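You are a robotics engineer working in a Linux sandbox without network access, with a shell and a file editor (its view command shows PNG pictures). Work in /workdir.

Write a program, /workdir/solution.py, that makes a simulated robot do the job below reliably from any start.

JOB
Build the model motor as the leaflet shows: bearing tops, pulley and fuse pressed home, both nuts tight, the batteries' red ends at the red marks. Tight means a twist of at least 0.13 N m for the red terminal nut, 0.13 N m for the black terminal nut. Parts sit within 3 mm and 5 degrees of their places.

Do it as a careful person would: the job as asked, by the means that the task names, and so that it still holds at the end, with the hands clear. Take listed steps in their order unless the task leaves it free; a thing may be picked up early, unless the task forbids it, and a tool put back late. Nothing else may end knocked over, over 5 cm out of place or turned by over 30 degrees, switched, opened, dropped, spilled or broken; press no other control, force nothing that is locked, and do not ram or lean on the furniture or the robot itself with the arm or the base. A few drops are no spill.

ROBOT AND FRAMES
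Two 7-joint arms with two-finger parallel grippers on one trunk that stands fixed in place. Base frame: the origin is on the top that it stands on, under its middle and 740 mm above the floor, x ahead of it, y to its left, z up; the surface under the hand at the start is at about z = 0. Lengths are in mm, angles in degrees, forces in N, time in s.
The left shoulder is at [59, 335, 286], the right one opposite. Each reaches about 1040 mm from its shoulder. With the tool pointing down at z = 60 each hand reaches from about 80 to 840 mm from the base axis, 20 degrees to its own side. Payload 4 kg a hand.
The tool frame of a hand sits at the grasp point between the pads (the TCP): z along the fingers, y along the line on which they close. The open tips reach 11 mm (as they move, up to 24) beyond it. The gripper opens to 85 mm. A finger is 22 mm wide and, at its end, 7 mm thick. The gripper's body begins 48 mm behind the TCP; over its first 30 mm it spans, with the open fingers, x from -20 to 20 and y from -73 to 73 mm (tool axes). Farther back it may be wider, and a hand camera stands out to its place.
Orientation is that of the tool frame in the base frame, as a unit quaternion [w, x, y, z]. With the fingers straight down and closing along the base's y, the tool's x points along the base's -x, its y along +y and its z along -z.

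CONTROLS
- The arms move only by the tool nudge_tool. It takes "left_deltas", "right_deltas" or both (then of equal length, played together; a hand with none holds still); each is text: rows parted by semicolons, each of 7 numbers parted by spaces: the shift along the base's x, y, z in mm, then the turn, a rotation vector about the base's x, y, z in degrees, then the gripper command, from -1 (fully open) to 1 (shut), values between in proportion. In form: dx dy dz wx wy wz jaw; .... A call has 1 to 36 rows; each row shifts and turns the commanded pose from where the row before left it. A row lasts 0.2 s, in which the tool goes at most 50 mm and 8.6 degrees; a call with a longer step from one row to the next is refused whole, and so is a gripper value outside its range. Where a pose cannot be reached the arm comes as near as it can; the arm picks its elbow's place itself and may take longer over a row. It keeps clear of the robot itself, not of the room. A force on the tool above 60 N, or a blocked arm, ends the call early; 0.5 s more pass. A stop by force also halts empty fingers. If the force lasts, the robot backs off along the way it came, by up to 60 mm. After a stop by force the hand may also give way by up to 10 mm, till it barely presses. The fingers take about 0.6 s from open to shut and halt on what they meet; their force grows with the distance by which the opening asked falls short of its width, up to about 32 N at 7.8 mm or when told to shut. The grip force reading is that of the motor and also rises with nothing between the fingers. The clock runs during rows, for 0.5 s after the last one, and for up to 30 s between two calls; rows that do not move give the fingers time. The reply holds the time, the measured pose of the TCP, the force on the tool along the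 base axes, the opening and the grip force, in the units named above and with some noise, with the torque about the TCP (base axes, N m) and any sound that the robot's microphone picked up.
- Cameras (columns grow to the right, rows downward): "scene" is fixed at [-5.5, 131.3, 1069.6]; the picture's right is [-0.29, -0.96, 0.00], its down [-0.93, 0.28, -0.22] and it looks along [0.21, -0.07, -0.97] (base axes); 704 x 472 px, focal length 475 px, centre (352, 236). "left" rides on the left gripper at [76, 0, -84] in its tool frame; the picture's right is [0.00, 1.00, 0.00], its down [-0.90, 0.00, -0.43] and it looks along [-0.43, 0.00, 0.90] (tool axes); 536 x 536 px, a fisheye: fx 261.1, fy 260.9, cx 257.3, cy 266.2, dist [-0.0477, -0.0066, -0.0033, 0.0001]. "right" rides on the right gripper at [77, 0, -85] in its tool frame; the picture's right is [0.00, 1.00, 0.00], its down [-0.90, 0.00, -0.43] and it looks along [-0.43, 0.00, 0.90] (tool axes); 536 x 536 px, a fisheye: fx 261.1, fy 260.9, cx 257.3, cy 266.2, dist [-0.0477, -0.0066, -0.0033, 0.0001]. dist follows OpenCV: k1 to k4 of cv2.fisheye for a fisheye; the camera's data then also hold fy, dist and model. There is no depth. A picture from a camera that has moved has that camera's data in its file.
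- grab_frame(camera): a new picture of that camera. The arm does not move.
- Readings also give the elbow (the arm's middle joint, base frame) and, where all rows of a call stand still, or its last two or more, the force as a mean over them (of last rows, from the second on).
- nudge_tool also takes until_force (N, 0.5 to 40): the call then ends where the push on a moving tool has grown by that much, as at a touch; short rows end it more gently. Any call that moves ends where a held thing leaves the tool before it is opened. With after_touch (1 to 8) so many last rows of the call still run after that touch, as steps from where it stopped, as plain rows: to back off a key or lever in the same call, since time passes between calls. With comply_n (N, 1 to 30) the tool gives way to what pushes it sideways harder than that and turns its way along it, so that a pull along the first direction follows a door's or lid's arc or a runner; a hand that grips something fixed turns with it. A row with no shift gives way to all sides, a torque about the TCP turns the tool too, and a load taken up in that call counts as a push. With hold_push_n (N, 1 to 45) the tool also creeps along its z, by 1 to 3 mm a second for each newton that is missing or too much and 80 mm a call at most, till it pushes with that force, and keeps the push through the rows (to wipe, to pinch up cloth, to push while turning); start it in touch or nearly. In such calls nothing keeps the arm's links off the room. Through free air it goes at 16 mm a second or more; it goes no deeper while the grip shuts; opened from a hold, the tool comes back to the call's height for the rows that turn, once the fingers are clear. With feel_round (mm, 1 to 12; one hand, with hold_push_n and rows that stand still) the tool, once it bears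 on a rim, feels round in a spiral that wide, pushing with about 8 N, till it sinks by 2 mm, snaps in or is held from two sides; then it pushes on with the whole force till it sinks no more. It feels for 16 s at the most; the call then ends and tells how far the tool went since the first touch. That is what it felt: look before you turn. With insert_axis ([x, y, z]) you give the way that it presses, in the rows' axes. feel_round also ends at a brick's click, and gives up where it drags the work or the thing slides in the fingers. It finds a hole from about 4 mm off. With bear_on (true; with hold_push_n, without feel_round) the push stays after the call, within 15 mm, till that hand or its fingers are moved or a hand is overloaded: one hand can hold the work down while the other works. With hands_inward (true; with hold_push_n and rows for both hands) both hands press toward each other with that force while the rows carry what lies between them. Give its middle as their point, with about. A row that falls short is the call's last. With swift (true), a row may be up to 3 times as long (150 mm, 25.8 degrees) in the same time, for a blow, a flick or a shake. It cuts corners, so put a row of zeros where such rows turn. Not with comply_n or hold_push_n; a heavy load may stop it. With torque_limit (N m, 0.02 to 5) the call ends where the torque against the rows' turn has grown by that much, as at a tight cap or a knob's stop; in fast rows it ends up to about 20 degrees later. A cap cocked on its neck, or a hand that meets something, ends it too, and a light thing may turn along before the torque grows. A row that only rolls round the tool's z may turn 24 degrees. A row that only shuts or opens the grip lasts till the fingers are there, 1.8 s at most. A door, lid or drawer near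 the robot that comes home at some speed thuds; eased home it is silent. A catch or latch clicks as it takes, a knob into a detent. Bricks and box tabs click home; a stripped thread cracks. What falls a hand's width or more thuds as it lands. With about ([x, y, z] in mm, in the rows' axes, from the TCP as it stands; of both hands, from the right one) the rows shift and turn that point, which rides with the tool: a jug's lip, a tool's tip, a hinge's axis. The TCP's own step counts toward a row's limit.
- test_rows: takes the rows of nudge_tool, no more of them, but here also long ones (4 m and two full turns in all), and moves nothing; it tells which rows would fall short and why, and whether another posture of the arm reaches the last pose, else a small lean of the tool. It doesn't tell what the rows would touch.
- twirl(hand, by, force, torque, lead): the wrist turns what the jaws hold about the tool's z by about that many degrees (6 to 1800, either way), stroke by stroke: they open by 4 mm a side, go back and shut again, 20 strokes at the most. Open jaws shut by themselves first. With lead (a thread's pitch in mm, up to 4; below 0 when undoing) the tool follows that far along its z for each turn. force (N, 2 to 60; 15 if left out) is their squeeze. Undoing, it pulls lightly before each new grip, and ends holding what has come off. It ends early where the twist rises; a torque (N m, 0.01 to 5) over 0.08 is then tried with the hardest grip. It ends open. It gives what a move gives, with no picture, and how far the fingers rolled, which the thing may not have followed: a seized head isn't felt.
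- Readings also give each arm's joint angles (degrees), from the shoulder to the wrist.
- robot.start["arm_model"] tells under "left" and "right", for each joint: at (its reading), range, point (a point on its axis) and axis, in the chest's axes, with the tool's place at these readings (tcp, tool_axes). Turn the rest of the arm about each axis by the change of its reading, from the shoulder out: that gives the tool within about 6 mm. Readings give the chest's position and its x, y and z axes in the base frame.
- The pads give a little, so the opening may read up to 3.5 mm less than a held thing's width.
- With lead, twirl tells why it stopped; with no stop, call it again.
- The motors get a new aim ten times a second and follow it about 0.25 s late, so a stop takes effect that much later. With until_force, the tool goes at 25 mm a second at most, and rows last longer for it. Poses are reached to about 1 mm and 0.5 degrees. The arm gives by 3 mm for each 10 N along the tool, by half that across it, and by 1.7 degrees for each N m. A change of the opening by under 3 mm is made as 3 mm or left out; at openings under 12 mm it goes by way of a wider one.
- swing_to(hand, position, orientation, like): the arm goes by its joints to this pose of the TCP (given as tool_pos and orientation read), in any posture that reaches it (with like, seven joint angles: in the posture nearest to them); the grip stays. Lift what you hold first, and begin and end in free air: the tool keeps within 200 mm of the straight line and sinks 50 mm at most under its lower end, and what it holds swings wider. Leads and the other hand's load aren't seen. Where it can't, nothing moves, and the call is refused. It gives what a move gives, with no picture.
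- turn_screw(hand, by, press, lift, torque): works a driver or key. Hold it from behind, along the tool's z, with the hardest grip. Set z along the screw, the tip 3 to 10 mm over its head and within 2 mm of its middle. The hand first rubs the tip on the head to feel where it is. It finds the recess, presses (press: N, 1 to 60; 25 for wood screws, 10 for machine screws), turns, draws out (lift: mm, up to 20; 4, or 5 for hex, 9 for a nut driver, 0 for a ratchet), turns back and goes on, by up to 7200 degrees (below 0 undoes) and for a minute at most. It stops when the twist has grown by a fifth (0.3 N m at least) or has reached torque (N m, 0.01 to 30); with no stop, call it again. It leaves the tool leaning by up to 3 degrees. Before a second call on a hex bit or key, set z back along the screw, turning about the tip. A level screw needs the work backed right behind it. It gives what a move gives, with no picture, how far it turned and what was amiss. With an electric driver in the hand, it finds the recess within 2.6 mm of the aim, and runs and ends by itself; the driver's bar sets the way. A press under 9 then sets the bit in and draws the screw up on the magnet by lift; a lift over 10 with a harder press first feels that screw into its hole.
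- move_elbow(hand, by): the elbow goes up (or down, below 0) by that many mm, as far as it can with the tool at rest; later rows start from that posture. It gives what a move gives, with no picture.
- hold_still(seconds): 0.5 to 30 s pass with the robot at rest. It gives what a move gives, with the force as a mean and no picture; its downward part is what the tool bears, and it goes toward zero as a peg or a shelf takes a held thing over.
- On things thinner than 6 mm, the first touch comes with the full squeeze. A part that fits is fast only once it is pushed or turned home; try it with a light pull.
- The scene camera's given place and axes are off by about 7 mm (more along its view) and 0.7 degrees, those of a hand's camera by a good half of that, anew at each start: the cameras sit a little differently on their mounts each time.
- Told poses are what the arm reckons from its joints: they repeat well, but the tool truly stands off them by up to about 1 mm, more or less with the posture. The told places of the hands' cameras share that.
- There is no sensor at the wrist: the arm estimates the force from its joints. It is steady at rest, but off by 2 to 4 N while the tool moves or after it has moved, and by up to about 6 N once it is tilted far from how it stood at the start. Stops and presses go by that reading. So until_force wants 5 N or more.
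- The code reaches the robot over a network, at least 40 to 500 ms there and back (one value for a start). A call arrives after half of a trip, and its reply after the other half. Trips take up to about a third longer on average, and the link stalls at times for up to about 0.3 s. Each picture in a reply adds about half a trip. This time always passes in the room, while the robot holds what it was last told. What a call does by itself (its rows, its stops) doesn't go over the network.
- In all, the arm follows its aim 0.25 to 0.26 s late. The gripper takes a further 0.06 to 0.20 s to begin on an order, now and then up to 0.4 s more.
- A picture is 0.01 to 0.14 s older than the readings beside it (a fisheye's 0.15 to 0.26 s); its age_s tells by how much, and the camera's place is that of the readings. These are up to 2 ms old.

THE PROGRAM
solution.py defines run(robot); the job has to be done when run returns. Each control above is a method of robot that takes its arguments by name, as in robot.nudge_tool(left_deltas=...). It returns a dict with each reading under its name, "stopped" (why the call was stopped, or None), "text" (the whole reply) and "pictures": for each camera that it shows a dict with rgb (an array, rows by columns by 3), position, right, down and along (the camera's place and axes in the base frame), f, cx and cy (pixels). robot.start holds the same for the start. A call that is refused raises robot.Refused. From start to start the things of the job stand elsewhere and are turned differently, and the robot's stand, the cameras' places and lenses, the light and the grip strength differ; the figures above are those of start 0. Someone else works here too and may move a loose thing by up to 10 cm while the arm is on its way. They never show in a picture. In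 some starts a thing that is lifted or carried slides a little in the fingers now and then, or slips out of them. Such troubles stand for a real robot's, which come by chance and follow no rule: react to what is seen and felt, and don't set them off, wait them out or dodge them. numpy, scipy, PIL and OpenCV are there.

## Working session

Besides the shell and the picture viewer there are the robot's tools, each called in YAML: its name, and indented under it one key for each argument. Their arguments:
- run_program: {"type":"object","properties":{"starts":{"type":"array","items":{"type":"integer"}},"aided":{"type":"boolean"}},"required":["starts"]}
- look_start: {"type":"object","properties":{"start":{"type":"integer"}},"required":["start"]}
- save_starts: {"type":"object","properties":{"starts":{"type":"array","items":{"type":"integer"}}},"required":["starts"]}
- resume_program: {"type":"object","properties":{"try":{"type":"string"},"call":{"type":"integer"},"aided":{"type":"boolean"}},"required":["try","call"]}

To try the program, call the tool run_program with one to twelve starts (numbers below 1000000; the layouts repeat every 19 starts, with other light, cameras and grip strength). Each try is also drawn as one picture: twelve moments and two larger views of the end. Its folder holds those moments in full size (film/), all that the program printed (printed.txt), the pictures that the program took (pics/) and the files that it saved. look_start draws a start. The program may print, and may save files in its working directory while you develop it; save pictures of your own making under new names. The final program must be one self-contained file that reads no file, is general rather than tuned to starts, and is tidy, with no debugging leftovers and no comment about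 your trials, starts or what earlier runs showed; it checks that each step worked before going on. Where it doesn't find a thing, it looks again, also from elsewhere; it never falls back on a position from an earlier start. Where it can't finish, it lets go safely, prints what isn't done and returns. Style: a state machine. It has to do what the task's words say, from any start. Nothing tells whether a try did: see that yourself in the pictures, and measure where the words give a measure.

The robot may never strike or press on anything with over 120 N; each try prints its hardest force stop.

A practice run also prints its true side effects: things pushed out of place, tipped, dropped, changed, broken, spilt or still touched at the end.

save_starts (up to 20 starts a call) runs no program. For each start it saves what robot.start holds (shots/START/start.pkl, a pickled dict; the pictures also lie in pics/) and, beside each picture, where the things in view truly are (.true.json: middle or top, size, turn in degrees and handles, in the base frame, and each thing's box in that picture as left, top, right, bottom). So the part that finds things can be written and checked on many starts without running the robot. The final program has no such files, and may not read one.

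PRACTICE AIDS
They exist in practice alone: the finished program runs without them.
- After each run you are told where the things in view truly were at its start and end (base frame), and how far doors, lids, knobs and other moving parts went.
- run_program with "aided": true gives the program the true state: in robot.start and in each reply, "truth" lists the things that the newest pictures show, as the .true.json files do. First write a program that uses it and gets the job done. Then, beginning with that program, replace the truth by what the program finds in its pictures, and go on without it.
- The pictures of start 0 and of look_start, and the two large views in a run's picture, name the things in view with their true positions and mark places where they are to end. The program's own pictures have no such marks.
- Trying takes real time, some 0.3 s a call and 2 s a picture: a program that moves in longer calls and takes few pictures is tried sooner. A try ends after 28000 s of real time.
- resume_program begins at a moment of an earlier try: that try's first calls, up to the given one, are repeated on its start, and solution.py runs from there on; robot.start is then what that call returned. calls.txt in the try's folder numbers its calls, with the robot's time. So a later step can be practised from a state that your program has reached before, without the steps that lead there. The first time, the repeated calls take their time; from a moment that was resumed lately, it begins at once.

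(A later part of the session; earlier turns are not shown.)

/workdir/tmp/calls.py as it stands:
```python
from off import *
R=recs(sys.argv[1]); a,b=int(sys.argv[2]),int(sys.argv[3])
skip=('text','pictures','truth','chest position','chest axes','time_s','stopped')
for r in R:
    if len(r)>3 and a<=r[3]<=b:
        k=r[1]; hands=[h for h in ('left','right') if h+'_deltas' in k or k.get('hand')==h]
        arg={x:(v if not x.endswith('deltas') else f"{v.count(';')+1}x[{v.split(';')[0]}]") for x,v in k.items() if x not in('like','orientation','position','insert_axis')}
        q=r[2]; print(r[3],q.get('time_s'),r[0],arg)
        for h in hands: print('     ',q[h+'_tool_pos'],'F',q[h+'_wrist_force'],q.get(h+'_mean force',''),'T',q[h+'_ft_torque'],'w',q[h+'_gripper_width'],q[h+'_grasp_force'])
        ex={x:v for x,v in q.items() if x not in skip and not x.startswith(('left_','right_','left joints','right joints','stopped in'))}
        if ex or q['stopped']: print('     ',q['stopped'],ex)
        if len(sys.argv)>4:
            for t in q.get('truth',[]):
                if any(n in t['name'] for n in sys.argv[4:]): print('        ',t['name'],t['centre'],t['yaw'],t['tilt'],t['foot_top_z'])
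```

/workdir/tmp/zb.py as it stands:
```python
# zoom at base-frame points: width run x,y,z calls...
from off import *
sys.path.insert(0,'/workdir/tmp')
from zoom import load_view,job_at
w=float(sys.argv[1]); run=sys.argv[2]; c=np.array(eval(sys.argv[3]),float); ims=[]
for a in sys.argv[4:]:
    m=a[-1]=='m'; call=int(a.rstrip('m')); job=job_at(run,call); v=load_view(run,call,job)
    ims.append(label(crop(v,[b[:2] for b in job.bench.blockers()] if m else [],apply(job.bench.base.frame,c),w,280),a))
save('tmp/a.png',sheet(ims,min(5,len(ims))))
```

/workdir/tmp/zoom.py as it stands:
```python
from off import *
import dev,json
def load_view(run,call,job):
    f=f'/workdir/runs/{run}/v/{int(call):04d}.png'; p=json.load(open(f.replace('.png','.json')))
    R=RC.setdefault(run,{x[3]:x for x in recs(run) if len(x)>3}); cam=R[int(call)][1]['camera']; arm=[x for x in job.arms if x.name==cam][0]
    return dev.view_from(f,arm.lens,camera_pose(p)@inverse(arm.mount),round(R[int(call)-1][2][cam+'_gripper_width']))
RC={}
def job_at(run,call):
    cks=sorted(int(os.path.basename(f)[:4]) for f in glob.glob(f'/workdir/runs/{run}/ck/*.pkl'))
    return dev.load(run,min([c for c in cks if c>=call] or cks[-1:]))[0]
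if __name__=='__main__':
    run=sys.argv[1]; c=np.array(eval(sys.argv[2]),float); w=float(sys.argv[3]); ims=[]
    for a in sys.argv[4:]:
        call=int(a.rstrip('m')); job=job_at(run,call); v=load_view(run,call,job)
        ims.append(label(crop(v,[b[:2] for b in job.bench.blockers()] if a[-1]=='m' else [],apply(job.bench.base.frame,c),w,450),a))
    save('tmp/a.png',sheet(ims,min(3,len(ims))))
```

View /workdir/tmp/a.png

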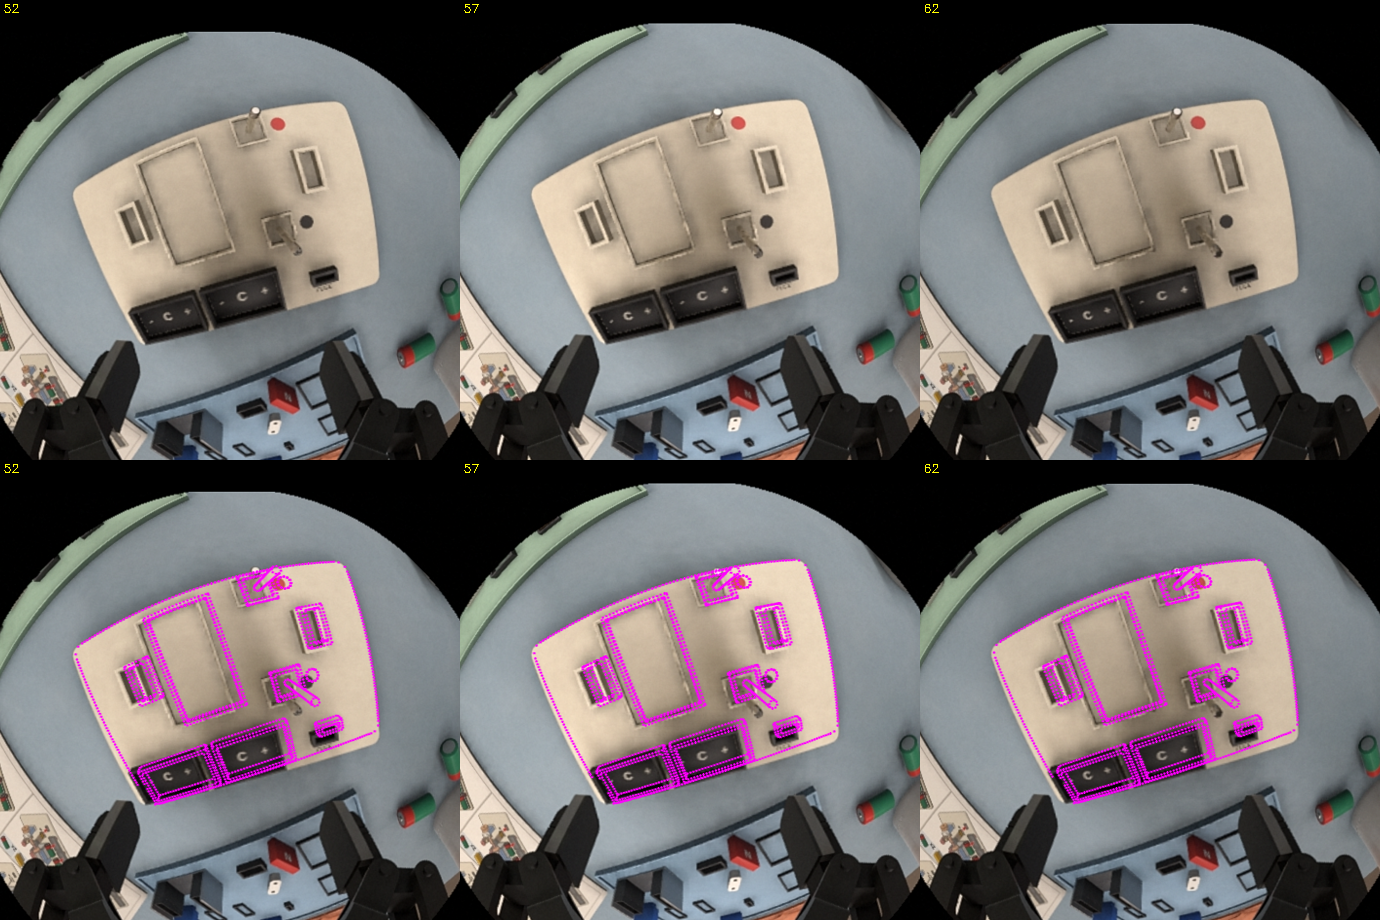

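```bash
cd /workdir && ./sl 046_start135 'armature' | head -90
```

```text
281 check front post [(0.62, 0.4), (0.63, 0.8), (0.6, 2.0), (0.6, 1.1), (0.52, 4.9), (0.6, 1.9), (0.6, 1.8)] [-0.3 0.1 0. ]
281 colour 277 0.97 0.62
286 refind (0.7, ([ 393.1, -181.7, 29.6]), ([1.7, 1. ]), 10.9)
286 plan right 1.44 15.8 30 [7, 7] [54.3 0. 14.7] 
292 refind (0.63, ([ 393. , -181.7, 29.4]), ([0.5, 0.4]), 10.6)
292 == pick armature
296 closed 15.6 15.8 [ 0.6 -0.1 -0.7]
298 grasp 0.54 [-0.48 -0.26 -0.01]
298 T inhand [0.1 0. 0.5] tilt 90 0
303 hold 0.58 0.54 0.42 0.41 0.36 0.25 0.26 0.0
303 T inhand [ 0.3 -0.7 0.5] tilt 90 0
306 hold 0.55 0.50 0.41 0.37 0.30 0.23 0.18 -0.1
306 T inhand [ 0.3 -0.7 0.5] tilt 90 0
307 lined [-0.68 0.76 0.07]
308 short -0.0 of 6.5 [0.24 0.45]
310 == verify armature
318 check armature [(0.7, 1.0), (0.71, 1.1), (0.69, 1.2), (0.66, 1.4), (0.36, 6.3), (0.67, 1.2), (0.69, 1.1)] [ 0.5 -0.6 0.2]
318 colour 851 0.88 0.7
324 refind (0.84, ([ 280.6, -190.1, 11.9]), ([0.7, 1. ]), 5.7)
324 plan left 2.34 32.6 47 [15, 15] [ 8.1 0. 27.4] 
330 refind (0.83, ([ 280.4, -190.1, 11.5]), ([0.5, 0.5]), 5.4)
330 == pick rear bearing top
334 closed 32.4 32.6 [ 0.5 -0.5 -1.1]
336 grasp 0.83 [-0.36 -0.22 -0.02]
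336 T inhand [0.6 0. 0.1] tilt 1 0
341 hold 0.84 0.82 0.78 0.12 0.19 0.19 0.19 -0.1
341 T inhand [ 0.5 -0.2 -0.1] tilt 1 0
344 hold 0.86 0.84 0.80 0.34 0.34 0.34 0.34 -0.1
344 T inhand [ 0.7 0.4 -0.5] tilt 1 0
345 lined [ 0.11 0.28 -0.48]
348 hold 0.87 0.83 0.17 -0.1
348 T inhand [ 0.3 0.2 -0.7] tilt 1 0
348 short 3.0 of 6.0 [-0.19 0.36]
349 short -0.2 of 6.0 [1.88 0.07]
350 HEARD snap
352 == verify rear bearing top
360 check rear bearing top [(0.91, 0.1), (0.9, 0.3), (0.89, 0.3), (0.84, 1.7), (0.81, 1.1), (0.88, 0.7), (0.88, 0.7)] [0. 0. 0.]
360 colour 352 0.99 0.91
366 refind (0.8, ([300.3, 353.4, 11.1]), ([2.2, 0.8]), 5.0)
366 plan right 1.73 13.0 27 [15, 15] [ 0. 6.5 30.2] 
372 refind (0.35, ([300.3, 353.4, 11. ]), ([0. , 0.1]), 5.0)
372 TROUBLE the part is not where it was
390 search 2.5 [('bearing top', 0.71, ([337., 277., 12.]))]
397 refind (0.87, ([337.3, 277.1, 11.1]), ([1.4, 6.9]), 4.4)
397 plan right 1.45 13.0 27 [0, 0] [ 0. 0. 28.1] 
403 refind (0.7, ([337.4, 277. , 10.8]), ([1.4, 6.4]), 4.0)
403 == pick front bearing top
407 closed 12.8 13.0 [0.2 0. 0.4]
409 grasp 0.77 [ 0.08 -0.31 -0. ]
409 T inhand [-0. 0.2 -1.1] tilt 0 0
414 hold 0.78 0.76 0.08 0.07 0.08 0.08 0.08 -0.0
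414 T inhand [ 1.1 0.2 -0.4] tilt 0 0
418 hold 0.75 0.74 0.06 0.09 0.14 0.16 0.16 -0.0
418 T inhand [ 0.7 -0.2 -0.7] tilt 0 0
420 lined [1.1 0.21 0.25]
423 hold 0.80 0.78 0.11 -0.0
423 T inhand [ 0.4 0.5 -0.3] tilt 0 0
423 short 4.9 of 6.0 [1.59 0.17]
424 HEARD snap
424 short -0.8 of 6.0 [-0.49 -0.7 ]
426 == verify front bearing top
434 check front bearing top [(0.89, 0.8), (0.92, 1.0), (0.9, 1.1), (0.86, 1.5), (0.85, 1.3), (0.9, 1.6), (0.89, 1.4)] [ 0.2 -0.4 0.1]
434 colour 352 1.0 0.89
438 refind (0.91, ([ 307.2, -251.7, 11.6]), ([1. , 0.8]), 4.7)
438 plan left 3.53 32.0 46 [45, 45] [-8. 0. 26.3] 
445 refind (0.83, ([ 307.1, -251.8, 13.9]), ([2.2, 0.8]), 7.1)
445 == pick pulley
449 closed 32.0 32.0 [-0.4 -0.1 0.8]
451 grasp 0.88 [-0.85 -0.19 -0.02]
451 T inhand [ 0.2 0.3 -0.3] tilt 0 0
457 hold 0.59 0.08 0.08 0.06 0.07 0.05 0.11 0.1
457 T inhand [ 2. -0.5 -0.1] tilt 90 90
460 hold 0.67 0.06 0.05 0.08 0.08 0.04 0.05 0.0
460 T inhand [ 2.1 -0.9 -0.4] tilt 90 90
461 lined [0.66 0.52 0.07]
463 short 5.5 of 13.0 (0, 0) [0.14 0. ]
465 == verify pulley
473 check pulley [(0.29, 2.0), (0.61, 3.1), (0.31, 2.9), (0.35, 3.5), (0.28, 2.1), (0.26, 3.8)] [ 7.5 -1.2 0.4]
473 colour 227 0.99 0.61
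479 check pulley [(0.32, 2.1), (0.6, 3.1), (0.29, 2.2), (0.32, 3.0), (0.25, 3.1), (0.24, 4.0)] [ 7.5 -1. 0.7]
479 colour 453 0.96 0.6
479 colour 453 0.96 0.6
479 TROUBLE the part is not in its seat
483 refind (0.69, ([298. , 63.5, 56.9]), ([1.4, 2.1]), 40.2)
483 plan left 1.08 32.0 46 [0, 7] [15. 0. 9.4] 
489 refind (0.71, ([298.3, 63.1, 58.4]), ([1.4, 0.7]), 41.7)
489 == pick pulley
493 closed 31.6 32.0 [-0.2 -0.1 -0.2]
495 grasp 0.56 [ 0.23 -0.22 -0. ]
495 T inhand [ 0.5 -0.3 1.6] tilt 96 97
```

```bash
cd /workdir && ./sl 046_start148 'rear post' | head -70
```

```text
357 check blue magnet [(0.71, 0.5), (0.71, 1.5), (0.69, 1.8), (0.72, 4.5), (0.61, 6.8), (0.79, 2.7), (0.8, 2.4)] [-0.8 0. 0.1]
357 colour 228 0.99 0.71
363 refind (0.86, ([ 350. , -207. , 32.8]), ([1.5, 0.6]), 6.2)
363 plan left 0.35 32.0 46 [0, 0] [ 0. 0. 47.3] 
369 refind (0.76, ([ 349.9, -207.3, 31.4]), ([0.1, 0.1]), 5.0)
369 == pick rear post
373 closed 31.8 32.0 [-0.2 -0.1 0.2]
375 grasp 0.28 [-0.53 0.23 -0. ]
377 TROUBLE the fingers did not close on the part
399 search 2.5 []
399 search 16.0 []
414 search 2.5 []
414 search 16.0 []
433 search 2.5 []
433 search 16.0 []
449 search 2.5 []
449 search 16.0 []
461 search 2.5 []
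461 search 16.0 []
472 search 2.5 []
472 search 16.0 []
489 search 2.5 []
489 search 16.0 []
496 search 2.5 []
496 search 16.0 []
503 refind (0.7, ([296.4, 219.7, 31.7]), ([1.5, 2.3]), 4.8)
503 plan right 0.32 14.0 28 [0, 0] [ 0. 0. 48.2] 
510 refind (0.75, ([295.9, 219.9, 31.3]), ([2.8, 3.6]), 4.1)
510 == pick rear post
514 closed 14.1 14.0 [-0.6 -0.1 1.2]
516 grasp 0.42 [-0.74 0.43 -0. ]
516 T inhand [-0.5 0.5 -0.7] tilt 0 0
521 hold 0.51 0.37 0.37 0.30 0.28 0.30 0.27 -0.4
521 T inhand [-0.6 0.6 -1.2] tilt 0 1
524 hold 0.41 0.31 0.31 0.36 0.35 0.36 0.30 -0.2
524 T inhand [-0.1 1.3 -0.5] tilt 0 0
525 lined [-0.58 -1.02 -0.48]
526 short -1.3 of 9.0 [-0.07 -0.13]
528 == verify rear post
536 check rear post [(0.7, 0.6), (0.72, 1.1), (0.71, 1.2), (0.6, 4.1), (0.65, 1.3), (0.66, 1.4), (0.73, 1.4)] [-0.4 0.4 0.1]
536 colour 286 0.85 0.7
542 refind (0.76, ([ 349. , -208.2, 32.8]), ([2.2, 1. ]), 6.3)
542 plan left 0.35 32.0 46 [0, 0] [-0. 0. 47.3] 
548 refind (0.7, ([ 349.1, -207.6, 33.2]), ([1.9, 0.4]), 6.7)
548 == pick front post
552 closed 31.8 32.0 [ 0.5 -0.7 -1. ]
554 grasp 0.3 [0.2 0.14 0. ]
554 T inhand [0.4 0.3 2. ] tilt 0 0
559 hold 0.35 0.37 0.33 0.24 0.26 0.14 0.11 0.3
559 T inhand [-0.9 0. 1.8] tilt 1 0
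562 hold 0.33 0.36 0.19 0.32 0.23 0.21 0.16 1.0
562 T inhand [-0.6 -0.7 0.9] tilt 0 0
563 lined [-0.06 0.11 -0.34]
564 short 1.0 of 9.0 [-0.37 -0.18]
566 == verify front post
574 check front post [(0.65, 0.2), (0.61, 2.1), (0.61, 2.1), (0.54, 2.8), (0.48, 3.0), (0.59, 2.1), (0.6, 2.0)] [-0.1 0.1 0. ]
574 colour 289 0.98 0.65
578 refind (0.66, ([ 394. , -231.7, 30.6]), ([0.9, 0.4]), 11.8)
578 plan left 1.45 15.8 30 [7, 7] [54.3 0. 14.7] 
584 refind (0.61, ([ 393.6, -231.8, 29.7]), ([0.8, 0.3]), 11.0)
584 == pick armature
588 closed 15.5 15.8 [-0.9 -0.1 0.2]
590 grasp 0.43 [-1.03 -0.01 -0.01]
590 T inhand [-1.2 0.1 0.7] tilt 90 1
595 hold 0.53 0.29 0.26 0.25 0.24 0.24 0.24 -0.2
595 T inhand [-1.4 0.2 0.9] tilt 89 0
598 hold 0.55 0.34 0.31 0.26 0.23 0.20 0.22 -0.3
598 T inhand [-1.9 0.1 0.8] tilt 89 0
599 lined [-0.6 0.16 0.07]
600 short -0.4 of 6.5 [0.7 0.04]
```

```bash
cd /workdir && ./lg 046_start135 495 720 "== (sight|prepare|approach|choose|carry|insert|recover|take)|steady|base 0\.[5-9]|stop |first|stock|T part|search"| head -70
```

```text
495 grasp 0.56 [ 0.23 -0.22 -0. ]
495 T inhand [ 0.5 -0.3 1.6] tilt 96 97
496 HEARD pop
500 hold 0.41 0.23 0.19 0.10 0.10 0.17 0.16 -0.4
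500 T inhand [ 0.2 -0.2 1.5] tilt 84 90
504 hold 0.42 0.26 0.25 0.11 0.11 0.12 0.11 -0.4
504 T inhand [0.4 0.1 1.3] tilt 83 90
506 lined [ 2.54 -1.77 2.98]
509 HEARD pop
509 short 12.1 of 13.0 (0, 0) [-0.76 2.27]
511 hold 0.39 0.25 0.25 0.10 0.09 0.10 0.09 -0.4
511 T inhand [ 0.3 -0.8 1.1] tilt 84 91
511 short 12.6 of 13.0 [11.99 -4.2 ]
513 short 8.8 of 13.0 (0, 0) [-0.54 -0.03]
515 hold 0.39 0.25 0.25 0.10 0.07 -0.4
515 T inhand [ 0.7 -0.6 1.3] tilt 83 90
515 short 8.8 of 13.0 [ 8.37 -2.88]
517 short 8.8 of 13.0 (0, 1) [0.45 0.7 ]
519 hold 0.38 0.25 0.24 0.11 0.10 -0.4
519 T inhand [-0.1 -0.2 1.1] tilt 84 90
519 short 8.7 of 13.0 [ 8.37 -2.66]
521 short 8.3 of 13.0 (0, -1) [-0.06 0.3 ]
523 hold 0.38 0.24 0.25 0.10 0.10 -0.4
523 T inhand [-0.1 -0.3 1.7] tilt 83 90
523 short 8.6 of 13.0 [ 8.21 -2.77]
526 short 8.5 of 13.0 (1, 0) [0.16 0.9 ]
528 hold 0.37 0.24 0.23 0.10 0.10 -0.4
528 T inhand [ 0.8 -0.1 1.8] tilt 84 90
528 short 8.5 of 13.0 [ 8.43 -1.36]
530 short 8.6 of 13.0 (-1, 0) [-0.47 -0.3 ]
532 hold 0.36 0.24 0.24 0.10 0.10 -0.3
532 T inhand [-0.1 -0.6 1. ] tilt 83 90
532 short 8.7 of 13.0 [ 8.27 -3.09]
534 short 1.1 of 13.0 (0, 2) [-1.1 -0.3]
536 == verify pulley
544 check pulley [(0.15, 1.1), (0.18, 3.6), (0.14, 2.3), (0.12, 2.2), (0.18, 4.3), (0.14, 5.1)] [-0.8 -1.3 2.5]
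544 colour 227 0.01 0.18
550 check pulley [(0.15, 1.1), (0.15, 5.7), (0.12, 2.5), (0.11, 4.5), (0.13, 5.7), (0.14, 4.7)] [-0.2 0.5 0. ]
550 colour 454 0.01 0.15
550 colour 454 0.01 0.15
550 TROUBLE the part is not in its seat
564 == press rear bearing top
573 pressed False -18.39
574 TROUBLE the fingertips met nothing
595 refind (0.81, ([127.8, 16. , 24.7]), ([1.6, 3.2]), 12.7)
595 plan right 2.25 13.0 21 [24, 0] [ 0. 2.2 -17. ] STAGE
601 refind (0.71, ([127.8, 15.4, 26.8]), ([2.3, 1.2]), 14.5)
601 == pick rear bearing top
605 closed 13.2 13.0 [ 0.3 -0.2 -0.7]
607 grasp 0.77 [-1.06 -0.21 -0.01]
607 T inhand [-0.6 -0.4 -0.4] tilt 25 155
608 == set_down rear bearing top
612 hold 0.81 0.79 0.08 0.14 0.15 0.11 0.10 -0.0
612 T inhand [ 0.5 -0.2 -0.1] tilt 1 180
614 set -0.01
622 refind (1.02, ([384. , 22.3, 6.7]), ([0.8, 0.4]), 0.6)
622 plan right 1.41 32.6 47 [0, 0] [-0. 0. 27.] 
628 refind (0.92, ([384. , 22.1, 6.4]), ([0.4, 0.8]), 0.2)
628 == pick rear bearing top
632 closed 32.4 32.6 [ 0.1 -0.1 -0.1]
634 grasp 0.82 [-0.02 -0.23 0. ]
634 T inhand [ 0.1 -1. 0.3] tilt 0 0
639 hold 0.70 0.70 0.11 0.12 0.11 0.20 0.19 0.0
639 T inhand [-0.4 -0.1 0.2] tilt 0 1
642 hold 0.69 0.10 0.16 0.17 0.05 0.28 0.28 -0.0
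642 T inhand [-0.9 0.3 0.1] tilt 0 0
643 lined [0.71 0.04 0.53]
646 hold 0.69 0.67 0.00 0.0
646 T inhand [-0.8 0.5 0.1] tilt 0 0
646 short -3.4 of 6.0 [-0.59 0.05]
```

```bash
cd /workdir && ./lg 046_start148 600 900 "== (sight|prepare|approach|choose|carry|insert|recover|take)|steady|base 0\.[5-9]|stop |first|stock|T part|search"| head -70
```

```text
600 short -0.4 of 6.5 [0.7 0.04]
602 == verify armature
610 check armature [(0.64, 1.0), (0.65, 1.1), (0.63, 1.1), (0.44, 7.7), (0.54, 2.7), (0.62, 1.2), (0.39, 4.2)] [-0.7 0.3 0.2]
610 colour 844 0.81 0.64
614 refind (0.74, ([ 296.8, -230.5, 11.9]), ([0.5, 1.1]), 5.7)
614 plan left 1.41 32.6 47 [0, 0] [-0. 0. 27.] 
620 refind (0.77, ([ 296.7, -230.4, 11.6]), ([0.8, 1.7]), 5.4)
620 == pick rear bearing top
624 closed 32.6 32.6 [ 0.4 -0. -0.2]
626 grasp 0.65 [-1.38 0.33 -0.01]
626 T inhand [ 0.4 -1.1 -0.5] tilt 1 0
631 hold 0.71 0.70 0.17 0.18 0.07 0.16 0.15 -0.0
631 T inhand [ 0.8 -1.1 -0.4] tilt 2 0
634 hold 0.72 0.71 0.12 0.14 0.14 0.23 0.28 -0.0
634 T inhand [ 0.7 -1. -0.6] tilt 2 0
635 lined [-0.32 -0.79 0.01]
638 hold 0.74 0.73 0.12 0.13 -0.0
638 T inhand [ 1. -1. -0.9] tilt 1 0
638 short 5.1 of 6.0 [0.44 0.7 ]
639 short -0.7 of 6.0 [0.61 3.94]
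642 == verify rear bearing top
650 check rear bearing top [(0.26, 0.6), (0.34, 1.1), (0.23, 4.5), (0.26, 5.3), (0.37, 4.5)] [-0.2 -3.8 -0.6]
650 colour 352 0.21 0.37
656 check rear bearing top [(0.21, 0.9), (0.24, 2.5), (0.23, 5.5), (0.2, 4.0)] [ 0. 1.1 -0. ]
656 colour 704 0.18 0.21
656 colour 704 0.18 0.21
656 TROUBLE the part is not in its seat
802 refind (0.86, ([272.8, 260.6, 10.8]), ([1.2, 0.7]), 4.7)
802 plan right 1.41 32.6 47 [0, 0] [-0. 0. 27.] 
808 refind (0.79, ([272.9, 260.8, 11.3]), ([0.3, 0.4]), 5.2)
808 == pick rear bearing top
812 closed 32.6 32.6 [0.3 0.6 0.3]
814 grasp 0.81 [-1.28 0.73 -0.02]
814 T inhand [ 1.2 0.6 -0.8] tilt 0 0
819 hold 0.68 0.68 0.13 0.13 0.06 0.18 0.18 -0.1
819 T inhand [ 0. -0.4 -0.8] tilt 1 0
823 hold 0.76 0.75 0.10 0.11 0.09 0.21 0.21 -0.1
823 T inhand [ 0.8 -0.3 -0.8] tilt 0 0
825 lined [-1.21 0.68 -0.08]
828 hold 0.77 0.77 0.11 0.11 -0.1
828 T inhand [ 0.9 -0.3 -0. ] tilt 0 0
828 short 5.3 of 6.0 [-0.36 0.84]
829 HEARD snap
831 hold 0.01 0.09 0.71 0.72 0.76 7.5
831 T inhand [-0.1 -0.3 -0.2] tilt 0 0
831 short 0.1 of 6.0 [-0.38 -1.19]
833 == verify rear bearing top
841 check rear bearing top [(0.86, 0.8), (0.86, 1.0), (0.84, 1.0), (0.81, 1.3), (0.81, 1.5), (0.84, 1.0), (0.84, 1.3)] [ 0.2 -0.1 0.1]
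841 colour 352 1.0 0.86
855 refind (0.68, ([326.6, 187.7, 15.3]), ([1. , 4.1]), 4.8)
855 plan left 3.78 32.6 47 [18, 7] [21.2 0. 3.2] STAGE
863 refind (0.68, ([326.6, 187.8, 15.3]), ([0.1, 0.6]), 4.8)
863 == pick front bearing top
867 closed 32.6 32.6 [ 0.1 -0.2 0.3]
869 grasp 0.42 [-1.94 0.11 -0.01]
869 T inhand [-0.6 -1.1 -0.9] tilt 94 94
870 == set_down front bearing top
874 hold 0.24 0.06 0.09 0.06 0.15 0.17 0.16 -0.1
874 T inhand [-0.1 0.6 -0.9] tilt 90 90
876 set -0.13
884 refind (0.8, ([125.1, -61.3, 7.3]), ([2.3, 0.6]), 0.8)
884 plan left 5.22 32.6 47 [0, 0] [18.4 0. 6. ] STAGE
890 refind (0.72, ([125.6, -58.5, 6.6]), ([5.4, 0.9]), -0.0)
890 plan left 5.12 32.6 47 [53, 38] [17.6 0. 22.2] 
897 refind (0.71, ([125.6, -58.6, 7. ]), ([0.5, 0.8]), 0.4)
897 == pick front bearing top
```

```bash
cd /workdir && ./lg 046_start148 897 1100 "== (sight|prepare|approach|choose|carry|insert|recover|take)|steady|base 0\.[5-9]|stop |first|stock|T part|search"| head -60; ./py tmp/calls.py 046_start148 635 642
```

```text
897 refind (0.71, ([125.6, -58.6, 7. ]), ([0.5, 0.8]), 0.4)
897 == pick front bearing top
901 closed 32.6 32.6 [-0.3 0. 0.4]
903 grasp 0.5 [-0.87 0.13 -0.01]
903 T inhand [-0. 0.5 -0.4] tilt 90 90
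909 hold 0.84 0.20 0.22 0.06 0.02 0.12 0.18 0.1
909 T inhand [ 2.1 -0.3 -1. ] tilt 179 1
912 hold 0.83 0.23 0.24 0.05 0.05 0.20 0.21 0.1
912 T inhand [ 1.7 0.4 -0.1] tilt 180 0
913 lined [-0.88 -0.82 0.5 ]
916 hold 0.86 0.17 0.22 0.02 0.1
916 T inhand [ 2.3 0.5 -0.6] tilt 179 1
916 short 5.4 of 6.0 [0.55 0.11]
919 hold 0.01 0.32 0.41 0.27 0.22 5.1
919 T inhand [ 0.3 0.3 -4.2] tilt 180 9
919 short -7.0 of 6.0 [0.76 1.08]
920 TROUBLE the part would not go in
921 HEARD pop
922 == set_down front bearing top
926 hold 0.01 0.01 0.02 0.19 0.19 0.31 0.34 13.8
926 T inhand [-2.6 -0.1 -3.4] tilt 80 90
928 set 0.20
930 == press rear bearing top
939 pressed True -5.80
940 == verify rear bearing top
948 check rear bearing top [(0.42, 0.9), (0.41, 2.8), (0.19, 5.4), (0.37, 4.2), (0.45, 3.9)] [ 0.3 0.9 -0. ]
948 colour 352 0.08 0.42
954 check rear bearing top [(0.28, 0.9), (0.21, 5.7), (0.19, 5.1)] [ 0.4 0.7 -0. ]
954 colour 704 0.06 0.28
954 colour 704 0.06 0.28
954 TROUBLE the part is not in its seat
635 1170.9 nudge_tool {'left_deltas': '3x[0.159 0.047 -1.799 -0.019 -0.048 0.057 1.000]'}
      [313.0, 98.4, 98.2] F [0.0, -1.1, 1.6]  T [-0.1, 0.1, -0.02] w 32.6 28.1
636 1172.7 nudge_tool {'left_deltas': '8x[0.035 0.094 -1.501 -0.052 0.019 -0.038 1.000]', 'until_force': 6.0}
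      [313.1, 99.3, 94.3] F [0.0, 0.5, 2.6]  T [-0.22, 0.03, -0.02] w 32.6 28.0
      stopped in row 5 (left hand): the force on the tool changed by as much as was asked; the commanded pose now lies on the row's line, as far along as the tool got {}
637 1173.9 hold_still {'seconds': 0.5}
638 None grab_frame {'camera': 'left'}
      None {'taken': ''}
639 1182.7 nudge_tool {'left_deltas': '3x[0.000 0.000 0.000 0.000 0.000 0.000 1.000]', 'hold_push_n': 28.0, 'feel_round': 2.5}
      [313.9, 103.1, 88.5] F [-0.3, 1.0, 1.2] [1.09, 0.31, 9.93] T [-0.38, 0.04, 0.06] w 32.6 28.0
      stopped in row 3 (left hand): it sank and bears again, or is held from two sides; the commanded pose is now the measured one {'the left tool went since the first touch': [0.1, 4.2, -5.7]}
640 1186.3 nudge_tool {'left_deltas': '20x[-0.004 -0.003 -1.200 0.000 0.000 0.000 1.000]', 'until_force': 28.0}
      [314.3, 103.0, 85.1] F [-0.2, -0.3, 3.3]  T [-0.11, 0.1, 0.13] w 32.6 27.9
      stopped in row 14 (left hand): the force on the tool changed by as much as was asked; the commanded pose now lies on the row's line, as far along as the tool got {}
641 1187.4 nudge_tool {'left_deltas': '1x[0.000 0.000 0.000 0.000 0.000 0.000 0.068]'}
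      [314.0, 103.4, 84.7] F [0.0, 0.9, 1.7] [0.08, 0.18, 1.88] T [-0.31, 0.05, 0.15] w 39.6 0.0
642 1188.9 nudge_tool {'left_deltas': '4x[-0.057 0.117 6.249 0.000 0.000 0.000 0.068]'}
      [313.0, 103.8, 110.0] F [1.1, 0.7, 0.4]  T [-0.16, 0.22, -0.1] w 39.6 0.2
```

```bash
cd /workdir && ./sl 046_start136 'pulley' 'search' | head -60; ./sl 046_start136 'fuse' 'search' | head -70
```

```text
405 check front bearing top [(0.83, 0.1), (0.82, 0.2), (0.83, 0.1), (0.78, 0.5), (0.78, 1.5), (0.82, 1.0), (0.82, 1.0)] [ 0.2 0. -0. ]
405 colour 352 0.98 0.83
419 refind (0.78, ([ 362.9, -616.3, 11.5]), ([0.4, 1.6]), 4.8)
419 plan right 3.77 32.0 46 [45, 45] [-11.1 0. 25.5] STAGE
425 refind (0.73, ([ 362.8, -616.3, 11.9]), ([0.4, 0.1]), 5.3)
425 == pick pulley
429 closed 33.2 32.0 [ 0.2 3. -2.2]
431 grasp 0.19 [0.83 0.01 0. ]
434 TROUBLE the fingers did not close on the part
450 refind (0.78, ([ 360.7, -617.3, 11.7]), ([2.3, 1.5]), 4.7)
450 plan right 3.81 32.0 46 [37, 52] [-8.5 0. 26.3] STAGE
457 refind (0.51, ([ 360.7, -617.1, 11.6]), ([0.7, 3. ]), 4.2)
457 == pick pulley
461 closed 0.0 32.0 [ 0.1 0.1 -0.1]
463 TROUBLE the fingers did not close on the part
479 refind (0.0, ([ 362.8, -620.4, 4.7]), ([7.6, 4.3]), -3.1)
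479 TROUBLE the part is not where it was
509 refind (0.78, ([ 408.1, -576.5, 11.7]), ([0.7, 0.7]), 4.8)
509 plan right 3.81 32.0 46 [38, 52] [-8.5 0. 26.3] STAGE
515 refind (0.68, ([ 408.2, -576.4, 11.9]), ([0.3, 0.5]), 5.1)
515 == pick pulley
519 closed 32.3 32.0 [0.6 0.1 0.2]
521 grasp 0.27 [0.39 0.07 0. ]
523 TROUBLE the fingers did not close on the part
539 refind (0.74, ([ 408.4, -576.4, 11.8]), ([0.2, 0.8]), 5.0)
539 plan right 5.13 32.0 46 [30, 60] [-10.2 0. 26.8] STAGE
546 refind (0.74, ([ 408.4, -576.4, 11.8]), ([0.2, 0.8]), 5.0)
546 == pick pulley
550 closed 32.8 32.0 [ 0.1 -0.2 0.1]
552 grasp 0.54 [-0.29 0.39 0. ]
552 T inhand [-0.3 0.2 0.1] tilt 0 0
554 == set_down pulley
559 hold 0.65 0.64 0.28 0.30 0.16 0.17 0.19 -0.0
559 T inhand [-0.5 0.3 -0.5] tilt 90 90
561 set 0.12
570 refind (0.79, ([144.4, 34.9, 15.5]), ([0.8, 0.7]), -0.6)
570 plan right 1.14 32.0 46 [0, 0] [15.3 0. 11.4] 
576 refind (0.82, ([144.4, 34.8, 15.9]), ([0.2, 0.4]), -0.1)
576 == pick pulley
580 closed 32.3 32.0 [-0.2 -0.4 0.2]
582 grasp 0.4 [-0.41 0.48 0. ]
582 T inhand [ 0.8 1.4 -0.2] tilt 90 90
587 hold 0.40 0.10 0.10 0.05 0.08 0.10 0.07 -0.2
587 T inhand [ 0.1 -0.2 -0.1] tilt 90 90
590 hold 0.45 0.12 0.12 0.06 0.15 0.16 0.16 -0.2
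590 T inhand [-0.4 -0.3 -0.1] tilt 90 90
591 lined [ 0.5 -0.42 -0.3 ]
593 short 1.3 of 13.0 (0, 0) [ 0.34 -0.8 ]
595 == verify pulley
603 check pulley [(0.66, 0.4), (0.68, 0.7), (0.36, 6.3), (0.21, 2.8), (0.67, 0.7), (0.66, 0.6), (0.67, 0.6)] [0.8 0.6 0.1]
603 colour 234 1.0 0.66
603 == pinch pulley
609 pinch 0 0.12 0.22
610 HEARD snap
610 span 63.6
612 == verify pulley
620 check pulley [(0.59, 1.4), (0.59, 1.6), (0.58, 1.6), (0.27, 6.0), (0.55, 2.2), (0.51, 2.0), (0.59, 1.6)] [ 1. -0.1 0. ]
620 colour 234 1.0 0.59
624 refind (0.78, ([ 283.5, -511.3, 29.6]), ([5.7, 3.7]), 5.5)
624 plan right 0.48 16.0 30 [8, 8] [ 0. -1.3 49.6] 
855 check black nut [(0.55, 0.1), (0.57, 0.8), (0.57, 0.8), (0.64, 2.5), (0.59, 2.0), (0.59, 1.2), (0.57, 1.3)] [ 0. -0. -0.]
855 colour 208 0.73 0.55
859 refind (0.92, ([342.6, 87.4, 8.4]), ([1.6, 0.8]), 5.3)
859 plan left 4.65 18.8 33 [60, 30] [ 0. -19.5 21.8] STAGE
866 refind (0.86, ([342.6, 87.4, 7.7]), ([0.3, 0.3]), 4.7)
866 == pick fuse
870 touched [-1.3 0.7 0.7] 8.18 4.68
872 closed 19.2 18.8 [-0.3 0.5 0.1]
874 grasp 0.73 [-1.03 -0.22 -0.01]
875 == set_down fuse
880 hold 0.63 0.30 0.23 0.22 0.03 0.01 0.29 -0.2
882 set 0.36
890 refind (0.92, ([151.8, 13.3, 9.9]), ([2.5, 4.1]), 0.2)
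890 plan right 1.11 6.0 20 [0, 0] [ 4. 0. 28.2] 
897 refind (0.87, ([152.1, 13.6, 10.7]), ([1.3, 2. ]), 1.2)
897 == pick fuse
901 closed 5.6 6.0 [-0.1 0. 0.3]
903 grasp 0.3 [-0.14 0. 0. ]
905 TROUBLE the fingers did not close on the part
911 refind (0.94, ([151.6, 15. , 8.8]), ([1.6, 4.3]), -0.9)
911 plan right 1.11 6.0 20 [0, 0] [ 4. 0. 28.2] 
918 refind (0.91, ([151.7, 14.1, 9.7]), ([0.6, 3. ]), -0.1)
918 == pick fuse
922 closed 5.6 6.0 [-0.4 0.3 0.1]
924 grasp 0.29 [-0.11 0. -0. ]
929 hold 0.46 0.03 0.09 0.06 0.17 0.27 0.24 -0.0
932 hold 0.51 0.02 0.09 0.01 0.12 0.36 0.32 0.0
933 lined [-0.24 -1.16 -0.13]
935 HEARD snap
935 pushed (0, 0) [-0.6 -0.28 4.87] ['snap']
936 HEARD pop
938 == verify fuse
949 check fuse [(0.41, 1.6), (0.57, 4.5), (0.52, 2.2), (0.53, 5.3), (0.58, 4.7)] [ 1.8 -3.2 6.3]
949 colour 160 0.0 0.57
959 check fuse [(0.36, 1.4), (0.35, 3.4), (0.29, 4.7), (0.35, 3.1)] [ 1.3 0.4 -0. ]
959 colour 320 0.0 0.36
959 colour 320 0.0 0.36
959 TROUBLE the part is not in its seat
974 == press rear bearing top
984 pressed True 0.23
985 == verify rear bearing top
993 check rear bearing top [(0.83, 0.6), (0.87, 1.1), (0.88, 1.3), (0.86, 1.3), (0.83, 1.5), (0.88, 1.7), (0.87, 1.4)] [ 0.5 -0.4 0.2]
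993 colour 352 0.5 0.83
993 == press front bearing top
1000 pressed False 0.01
1001 TROUBLE the left arm fell 20 mm short
1002 == press front bearing top
1009 pressed False -0.19
1010 TROUBLE the left arm fell 19 mm short
1011 == press front bearing top
1018 pressed False -0.26
1019 TROUBLE the left arm fell 18 mm short
1020 == press front bearing top
1027 pressed False 0.05
1028 TROUBLE the left arm fell 18 mm short
1029 == press front bearing top
1036 pressed False -0.00
1037 TROUBLE the left arm fell 19 mm short
1038 == press front bearing top
1045 pressed False 0.20
1046 TROUBLE the left arm fell 18 mm short
1047 == press front bearing top
1054 pressed False -0.44
1055 TROUBLE the left arm fell 19 mm short
1056 == press front bearing top
1063 pressed False -0.12
1064 TROUBLE the left arm fell 19 mm short
1065 == press front bearing top
1072 pressed False -0.39
1073 TROUBLE the left arm fell 19 mm short
```

```bash
cd /workdir && ./py tmp/calls.py 046_start136 929 938; ./py tmp/calls.py 046_start136 996 1002;  ./py tmp/calls.py 046_start148 913 921; ./py tmp/calls.py 046_start148 826 832
```

```text
929 None grab_frame {'camera': 'right'}
      None {'taken': ''}
930 2216.1 nudge_tool {'right_deltas': '7x[0.051 -0.190 -12.051 -0.019 0.008 -0.058 1.000]'}
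      [382.0, -328.7, 65.0] F [1.1, 1.0, -1.2]  T [-0.18, 0.14, -0.07] w 5.6 36.9
931 2217.2 hold_still {'seconds': 0.5}
932 None grab_frame {'camera': 'right'}
      None {'taken': ''}
933 2218.9 nudge_tool {'right_deltas': '3x[-0.068 -0.125 -1.709 -0.032 0.043 0.115 1.000]'}
      [381.8, -329.0, 59.9] F [0.7, 1.7, 0.6]  T [-0.29, 0.18, -0.1] w 5.6 36.8
934 2219.9 nudge_tool {'right_deltas': '2x[0.122 0.582 1.566 0.130 -0.159 -0.086 1.000]'}
      [382.5, -327.9, 63.2] F [1.3, 0.7, 0.2]  T [-0.08, 0.27, -0.08] w 5.6 37.2
935 2224.0 nudge_tool {'right_deltas': '26x[-0.019 0.001 -1.183 -0.001 0.007 0.011 1.000]', 'until_force': 28.0}
      [381.4, -328.0, 55.3] F [1.4, 0.6, -0.9]  T [-0.1, 0.34, -0.12] w 5.6 37.3
      stopped in row 17 (right hand): the force on the tool changed by as much as was asked; the commanded pose now lies on the row's line, as far along as the tool got {'heard': 'snap'}
936 2226.8 nudge_tool {'right_deltas': '20x[-0.001 -0.002 -1.200 0.000 0.000 0.000 1.000]', 'until_force': 28.0}
      [382.2, -328.1, 55.8] F [1.3, 0.0, 1.9]  T [-0.18, 0.2, -0.04] w 5.6 37.1
      stopped in row 10 (right hand): the force on the tool changed by as much as was asked; the commanded pose now lies on the row's line, as far along as the tool got {'heard': 'pop'}
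937 2228.2 nudge_tool {'right_deltas': '1x[0.000 0.000 0.000 0.000 0.000 0.000 0.694]'}
      [382.9, -327.4, 54.5] F [-0.5, 0.4, -0.5] [-0.08, -0.02, 0.88] T [-0.11, 0.05, -0.1] w 12.7 0.0
938 2229.7 nudge_tool {'right_deltas': '4x[-0.001 -0.012 6.250 0.000 0.000 0.000 0.694]'}
      [382.5, -327.7, 79.5] F [1.2, -1.1, -0.6]  T [0.19, 0.23, -0.14] w 12.7 0.0
996 2327.5 hold_still {'seconds': 0.5}
997 None grab_frame {'camera': 'left'}
      None {'taken': ''}
998 2329.1 nudge_tool {'left_deltas': '1x[0.000 0.000 0.000 0.000 0.000 0.000 1.000]'}
      [401.5, -251.7, 138.8] F [2.3, 2.1, -1.3] [2.3, 1.97, -1.4] T [-0.28, 0.22, 0.14] w 0.0 22.6
999 2330.3 nudge_tool {'left_deltas': '3x[-0.125 0.057 -10.472 -0.113 0.001 -0.007 1.000]'}
      [400.5, -252.1, 107.6] F [0.7, 0.1, -0.4]  T [-0.04, 0.0, 0.01] w 0.0 23.0
1000 2335.8 nudge_tool {'left_deltas': '24x[0.026 0.024 -1.176 0.016 -0.007 -0.005 1.000]', 'until_force': 28.0}
      [402.0, -252.7, 97.4] F [-1.7, 8.5, 25.5]  T [0.26, 0.37, 0.05] w 0.0 23.2
1001 2337.0 nudge_tool {'left_deltas': '3x[-0.292 0.390 8.328 0.030 0.067 0.130 1.000]'}
      [399.7, -250.9, 102.9] F [1.5, 0.8, -0.6]  T [-0.02, 0.13, 0.01] w 0.0 23.3
1002 2338.1 nudge_tool {'left_deltas': '2x[0.000 0.000 17.813 0.000 0.000 0.000 1.000]'}
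      [399.8, -250.8, 138.3] F [1.4, 0.3, -0.5]  T [0.09, 0.03, -0.05] w 0.0 23.7
913 1755.9 nudge_tool {'left_deltas': '3x[-0.153 -0.183 -1.520 0.091 -0.016 -0.025 1.000]'}
      [297.5, -45.7, 93.4] F [0.1, -0.8, 1.8]  T [-0.11, 0.13, 0.02] w 32.6 28.0
914 1757.8 nudge_tool {'left_deltas': '9x[0.103 0.093 -1.389 -0.008 0.039 -0.008 1.000]', 'until_force': 6.0}
      [298.4, -45.1, 89.8] F [-0.9, -0.9, 2.4]  T [-0.11, -0.05, -0.12] w 32.6 27.4
      stopped in row 6 (left hand): the force on the tool changed by as much as was asked; the commanded pose now lies on the row's line, as far along as the tool got {}
915 1759.1 hold_still {'seconds': 0.5}
916 None grab_frame {'camera': 'left'}
      None {'taken': ''}
917 1768.6 nudge_tool {'left_deltas': '3x[0.000 0.000 0.000 0.000 0.000 0.000 1.000]', 'hold_push_n': 28.0, 'feel_round': 2.5}
      [298.7, -44.3, 76.9] F [0.8, -1.5, 1.3] [-0.22, -0.58, 14.72] T [-0.03, 0.3, 0.14] w 32.6 27.5
      stopped in row 3 (left hand): it sank and bears again, or is held from two sides; the commanded pose is now the measured one {'the left tool went since the first touch': [0.2, 0.9, -12.5]}
918 1769.8 hold_still {'seconds': 0.5}
919 None grab_frame {'camera': 'left'}
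      None {'taken': ''}
920 1771.9 nudge_tool {'left_deltas': '5x[-0.010 -0.005 2.800 0.000 0.000 0.000 1.000]'}
      [299.3, -44.2, 90.9] F [-0.4, 0.6, -1.2]  T [-0.14, 0.13, -0.29] w 32.6 28.0
921 1773.0 nudge_tool {'left_deltas': '2x[0.000 0.000 25.972 0.000 0.000 0.000 1.000]'}
      [297.8, -44.4, 142.7] F [1.4, 0.2, -2.8]  T [-0.32, 0.36, -0.1] w 32.6 28.0
      None {'heard': 'pop'}
826 1511.5 nudge_tool {'right_deltas': '8x[0.148 -0.088 -1.490 0.006 -0.004 0.014 1.000]', 'until_force': 6.0}
      [312.3, 98.8, 93.6] F [-1.2, -1.1, 0.6]  T [0.33, 0.09, -0.16] w 32.6 28.2
      stopped in row 6 (right hand): the force on the tool changed by as much as was asked; the commanded pose now lies on the row's line, as far along as the tool got {}
827 1512.7 hold_still {'seconds': 0.5}
828 None grab_frame {'camera': 'right'}
      None {'taken': ''}
829 1521.8 nudge_tool {'right_deltas': '3x[0.000 0.000 0.000 0.000 0.000 0.000 1.000]', 'hold_push_n': 28.0, 'feel_round': 2.5}
      [312.1, 97.1, 81.1] F [0.1, -0.6, 1.2] [-0.53, -0.7, 9.82] T [0.34, 0.07, 0.07] w 31.8 27.8
      stopped in row 3 (right hand): it sank and bears again, or is held from two sides; the commanded pose is now the measured one {'the right tool went since the first touch': [-0.4, -2.4, -12.6], 'heard': 'snap'}
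830 1523.0 hold_still {'seconds': 0.5}
831 None grab_frame {'camera': 'right'}
      None {'taken': ''}
832 1525.1 nudge_tool {'right_deltas': '1x[0.000 0.000 0.000 0.000 0.000 0.000 0.068]'}
      [312.1, 97.1, 81.0] F [-0.1, -0.5, -0.3] [-0.12, -0.58, -0.28] T [0.33, 0.07, 0.09] w 39.6 0.0
```

```bash
cd /workdir && ls runs/046_start148/v | grep png | awk -F. '$1>=626 && $1<=960' | tr '\n' ' '; ./py tmp/zb.py 90 046_start148 -62,26,62 634 638 646 650 656 823 828 831 841 948; cp tmp/a.png tmp/b.png; ./py tmp/zb.py 90 046_start148 62,26,62 909 912 916 919 948; python -c "
import cv2,numpy as np
cv2.imwrite('tmp/a.png',np.vstack([cv2.imread('tmp/b.png'),cv2.imread('tmp/a.png')]))"
```

```text
0626.png 0631.png 0634.png 0638.png 0647.png 0650.png 0653.png 0656.png 0660.png 0665.png 0670.png 0675.png 0680.png 0685.png 0692.png 0699.png 0705.png 0710.png 0715.png 0722.png 0727.png 0734.png 0739.png 0745.png 0750.png 0755.png 0762.png 0768.png 0773.png 0780.png 0785.png 0790.png 0797.png 0802.png 0808.png 0814.png 0819.png 0823.png 0828.png 0831.png 0838.png 0841.png 0845.png 0850.png 0855.png 0863.png 0869.png 0874.png 0884.png 0890.png 0897.png 0903.png 0909.png 0912.png 0916.png 0919.png 0926.png 0936.png 0945.png 0948.png 0951.png 0954.png 0958.png Traceback (most recent call last):
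  File "/workdir/tmp/zb.py", line 7, in <module>
    m=a[-1]=='m'; call=int(a.rstrip('m')); job=job_at(run,call); v=load_view(run,call,job)
                                                                   ~~~~~~~~~^^^^^^^^^^^^^^
  File "/workdir/tmp/zoom.py", line 4, in load_view
    f=f'/workdir/runs/{run}/v/{int(call):04d}.png'; p=json.load(open(f.replace('.png','.json')))
                                                                ~~~~^^^^^^^^^^^^^^^^^^^^^^^^^^^
FileNotFoundError: [Errno 2] No such file or directory: '/workdir/runs/046_start148/v/0646.json'
Traceback (most recent call last):
  File "<string>", line 3, in <module>
    cv2.imwrite('tmp/a.png',np.vstack([cv2.imread('tmp/b.png'),cv2.imread('tmp/a.png')]))
                            ~~~~~~~~~^^^^^^^^^^^^^^^^^^^^^^^^^^^^^^^^^^^^^^^^^^^^^^^^^^^
ValueError: all the input array dimensions except for the concatenation axis must match exactly, but along dimension 1, the array at index 0 has size 1380 and the array at index 1 has size 1400
```

View /workdir/tmp/a.png

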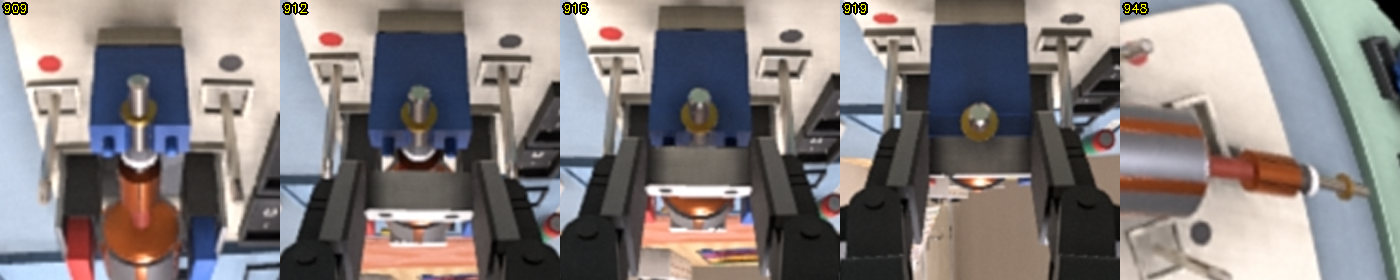

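```bash
cd /workdir && ./py tmp/zb.py 90 046_start148 -62,26,62 631 634 638 647 650 819 823 828 831 841
```

```text
(no output)
```

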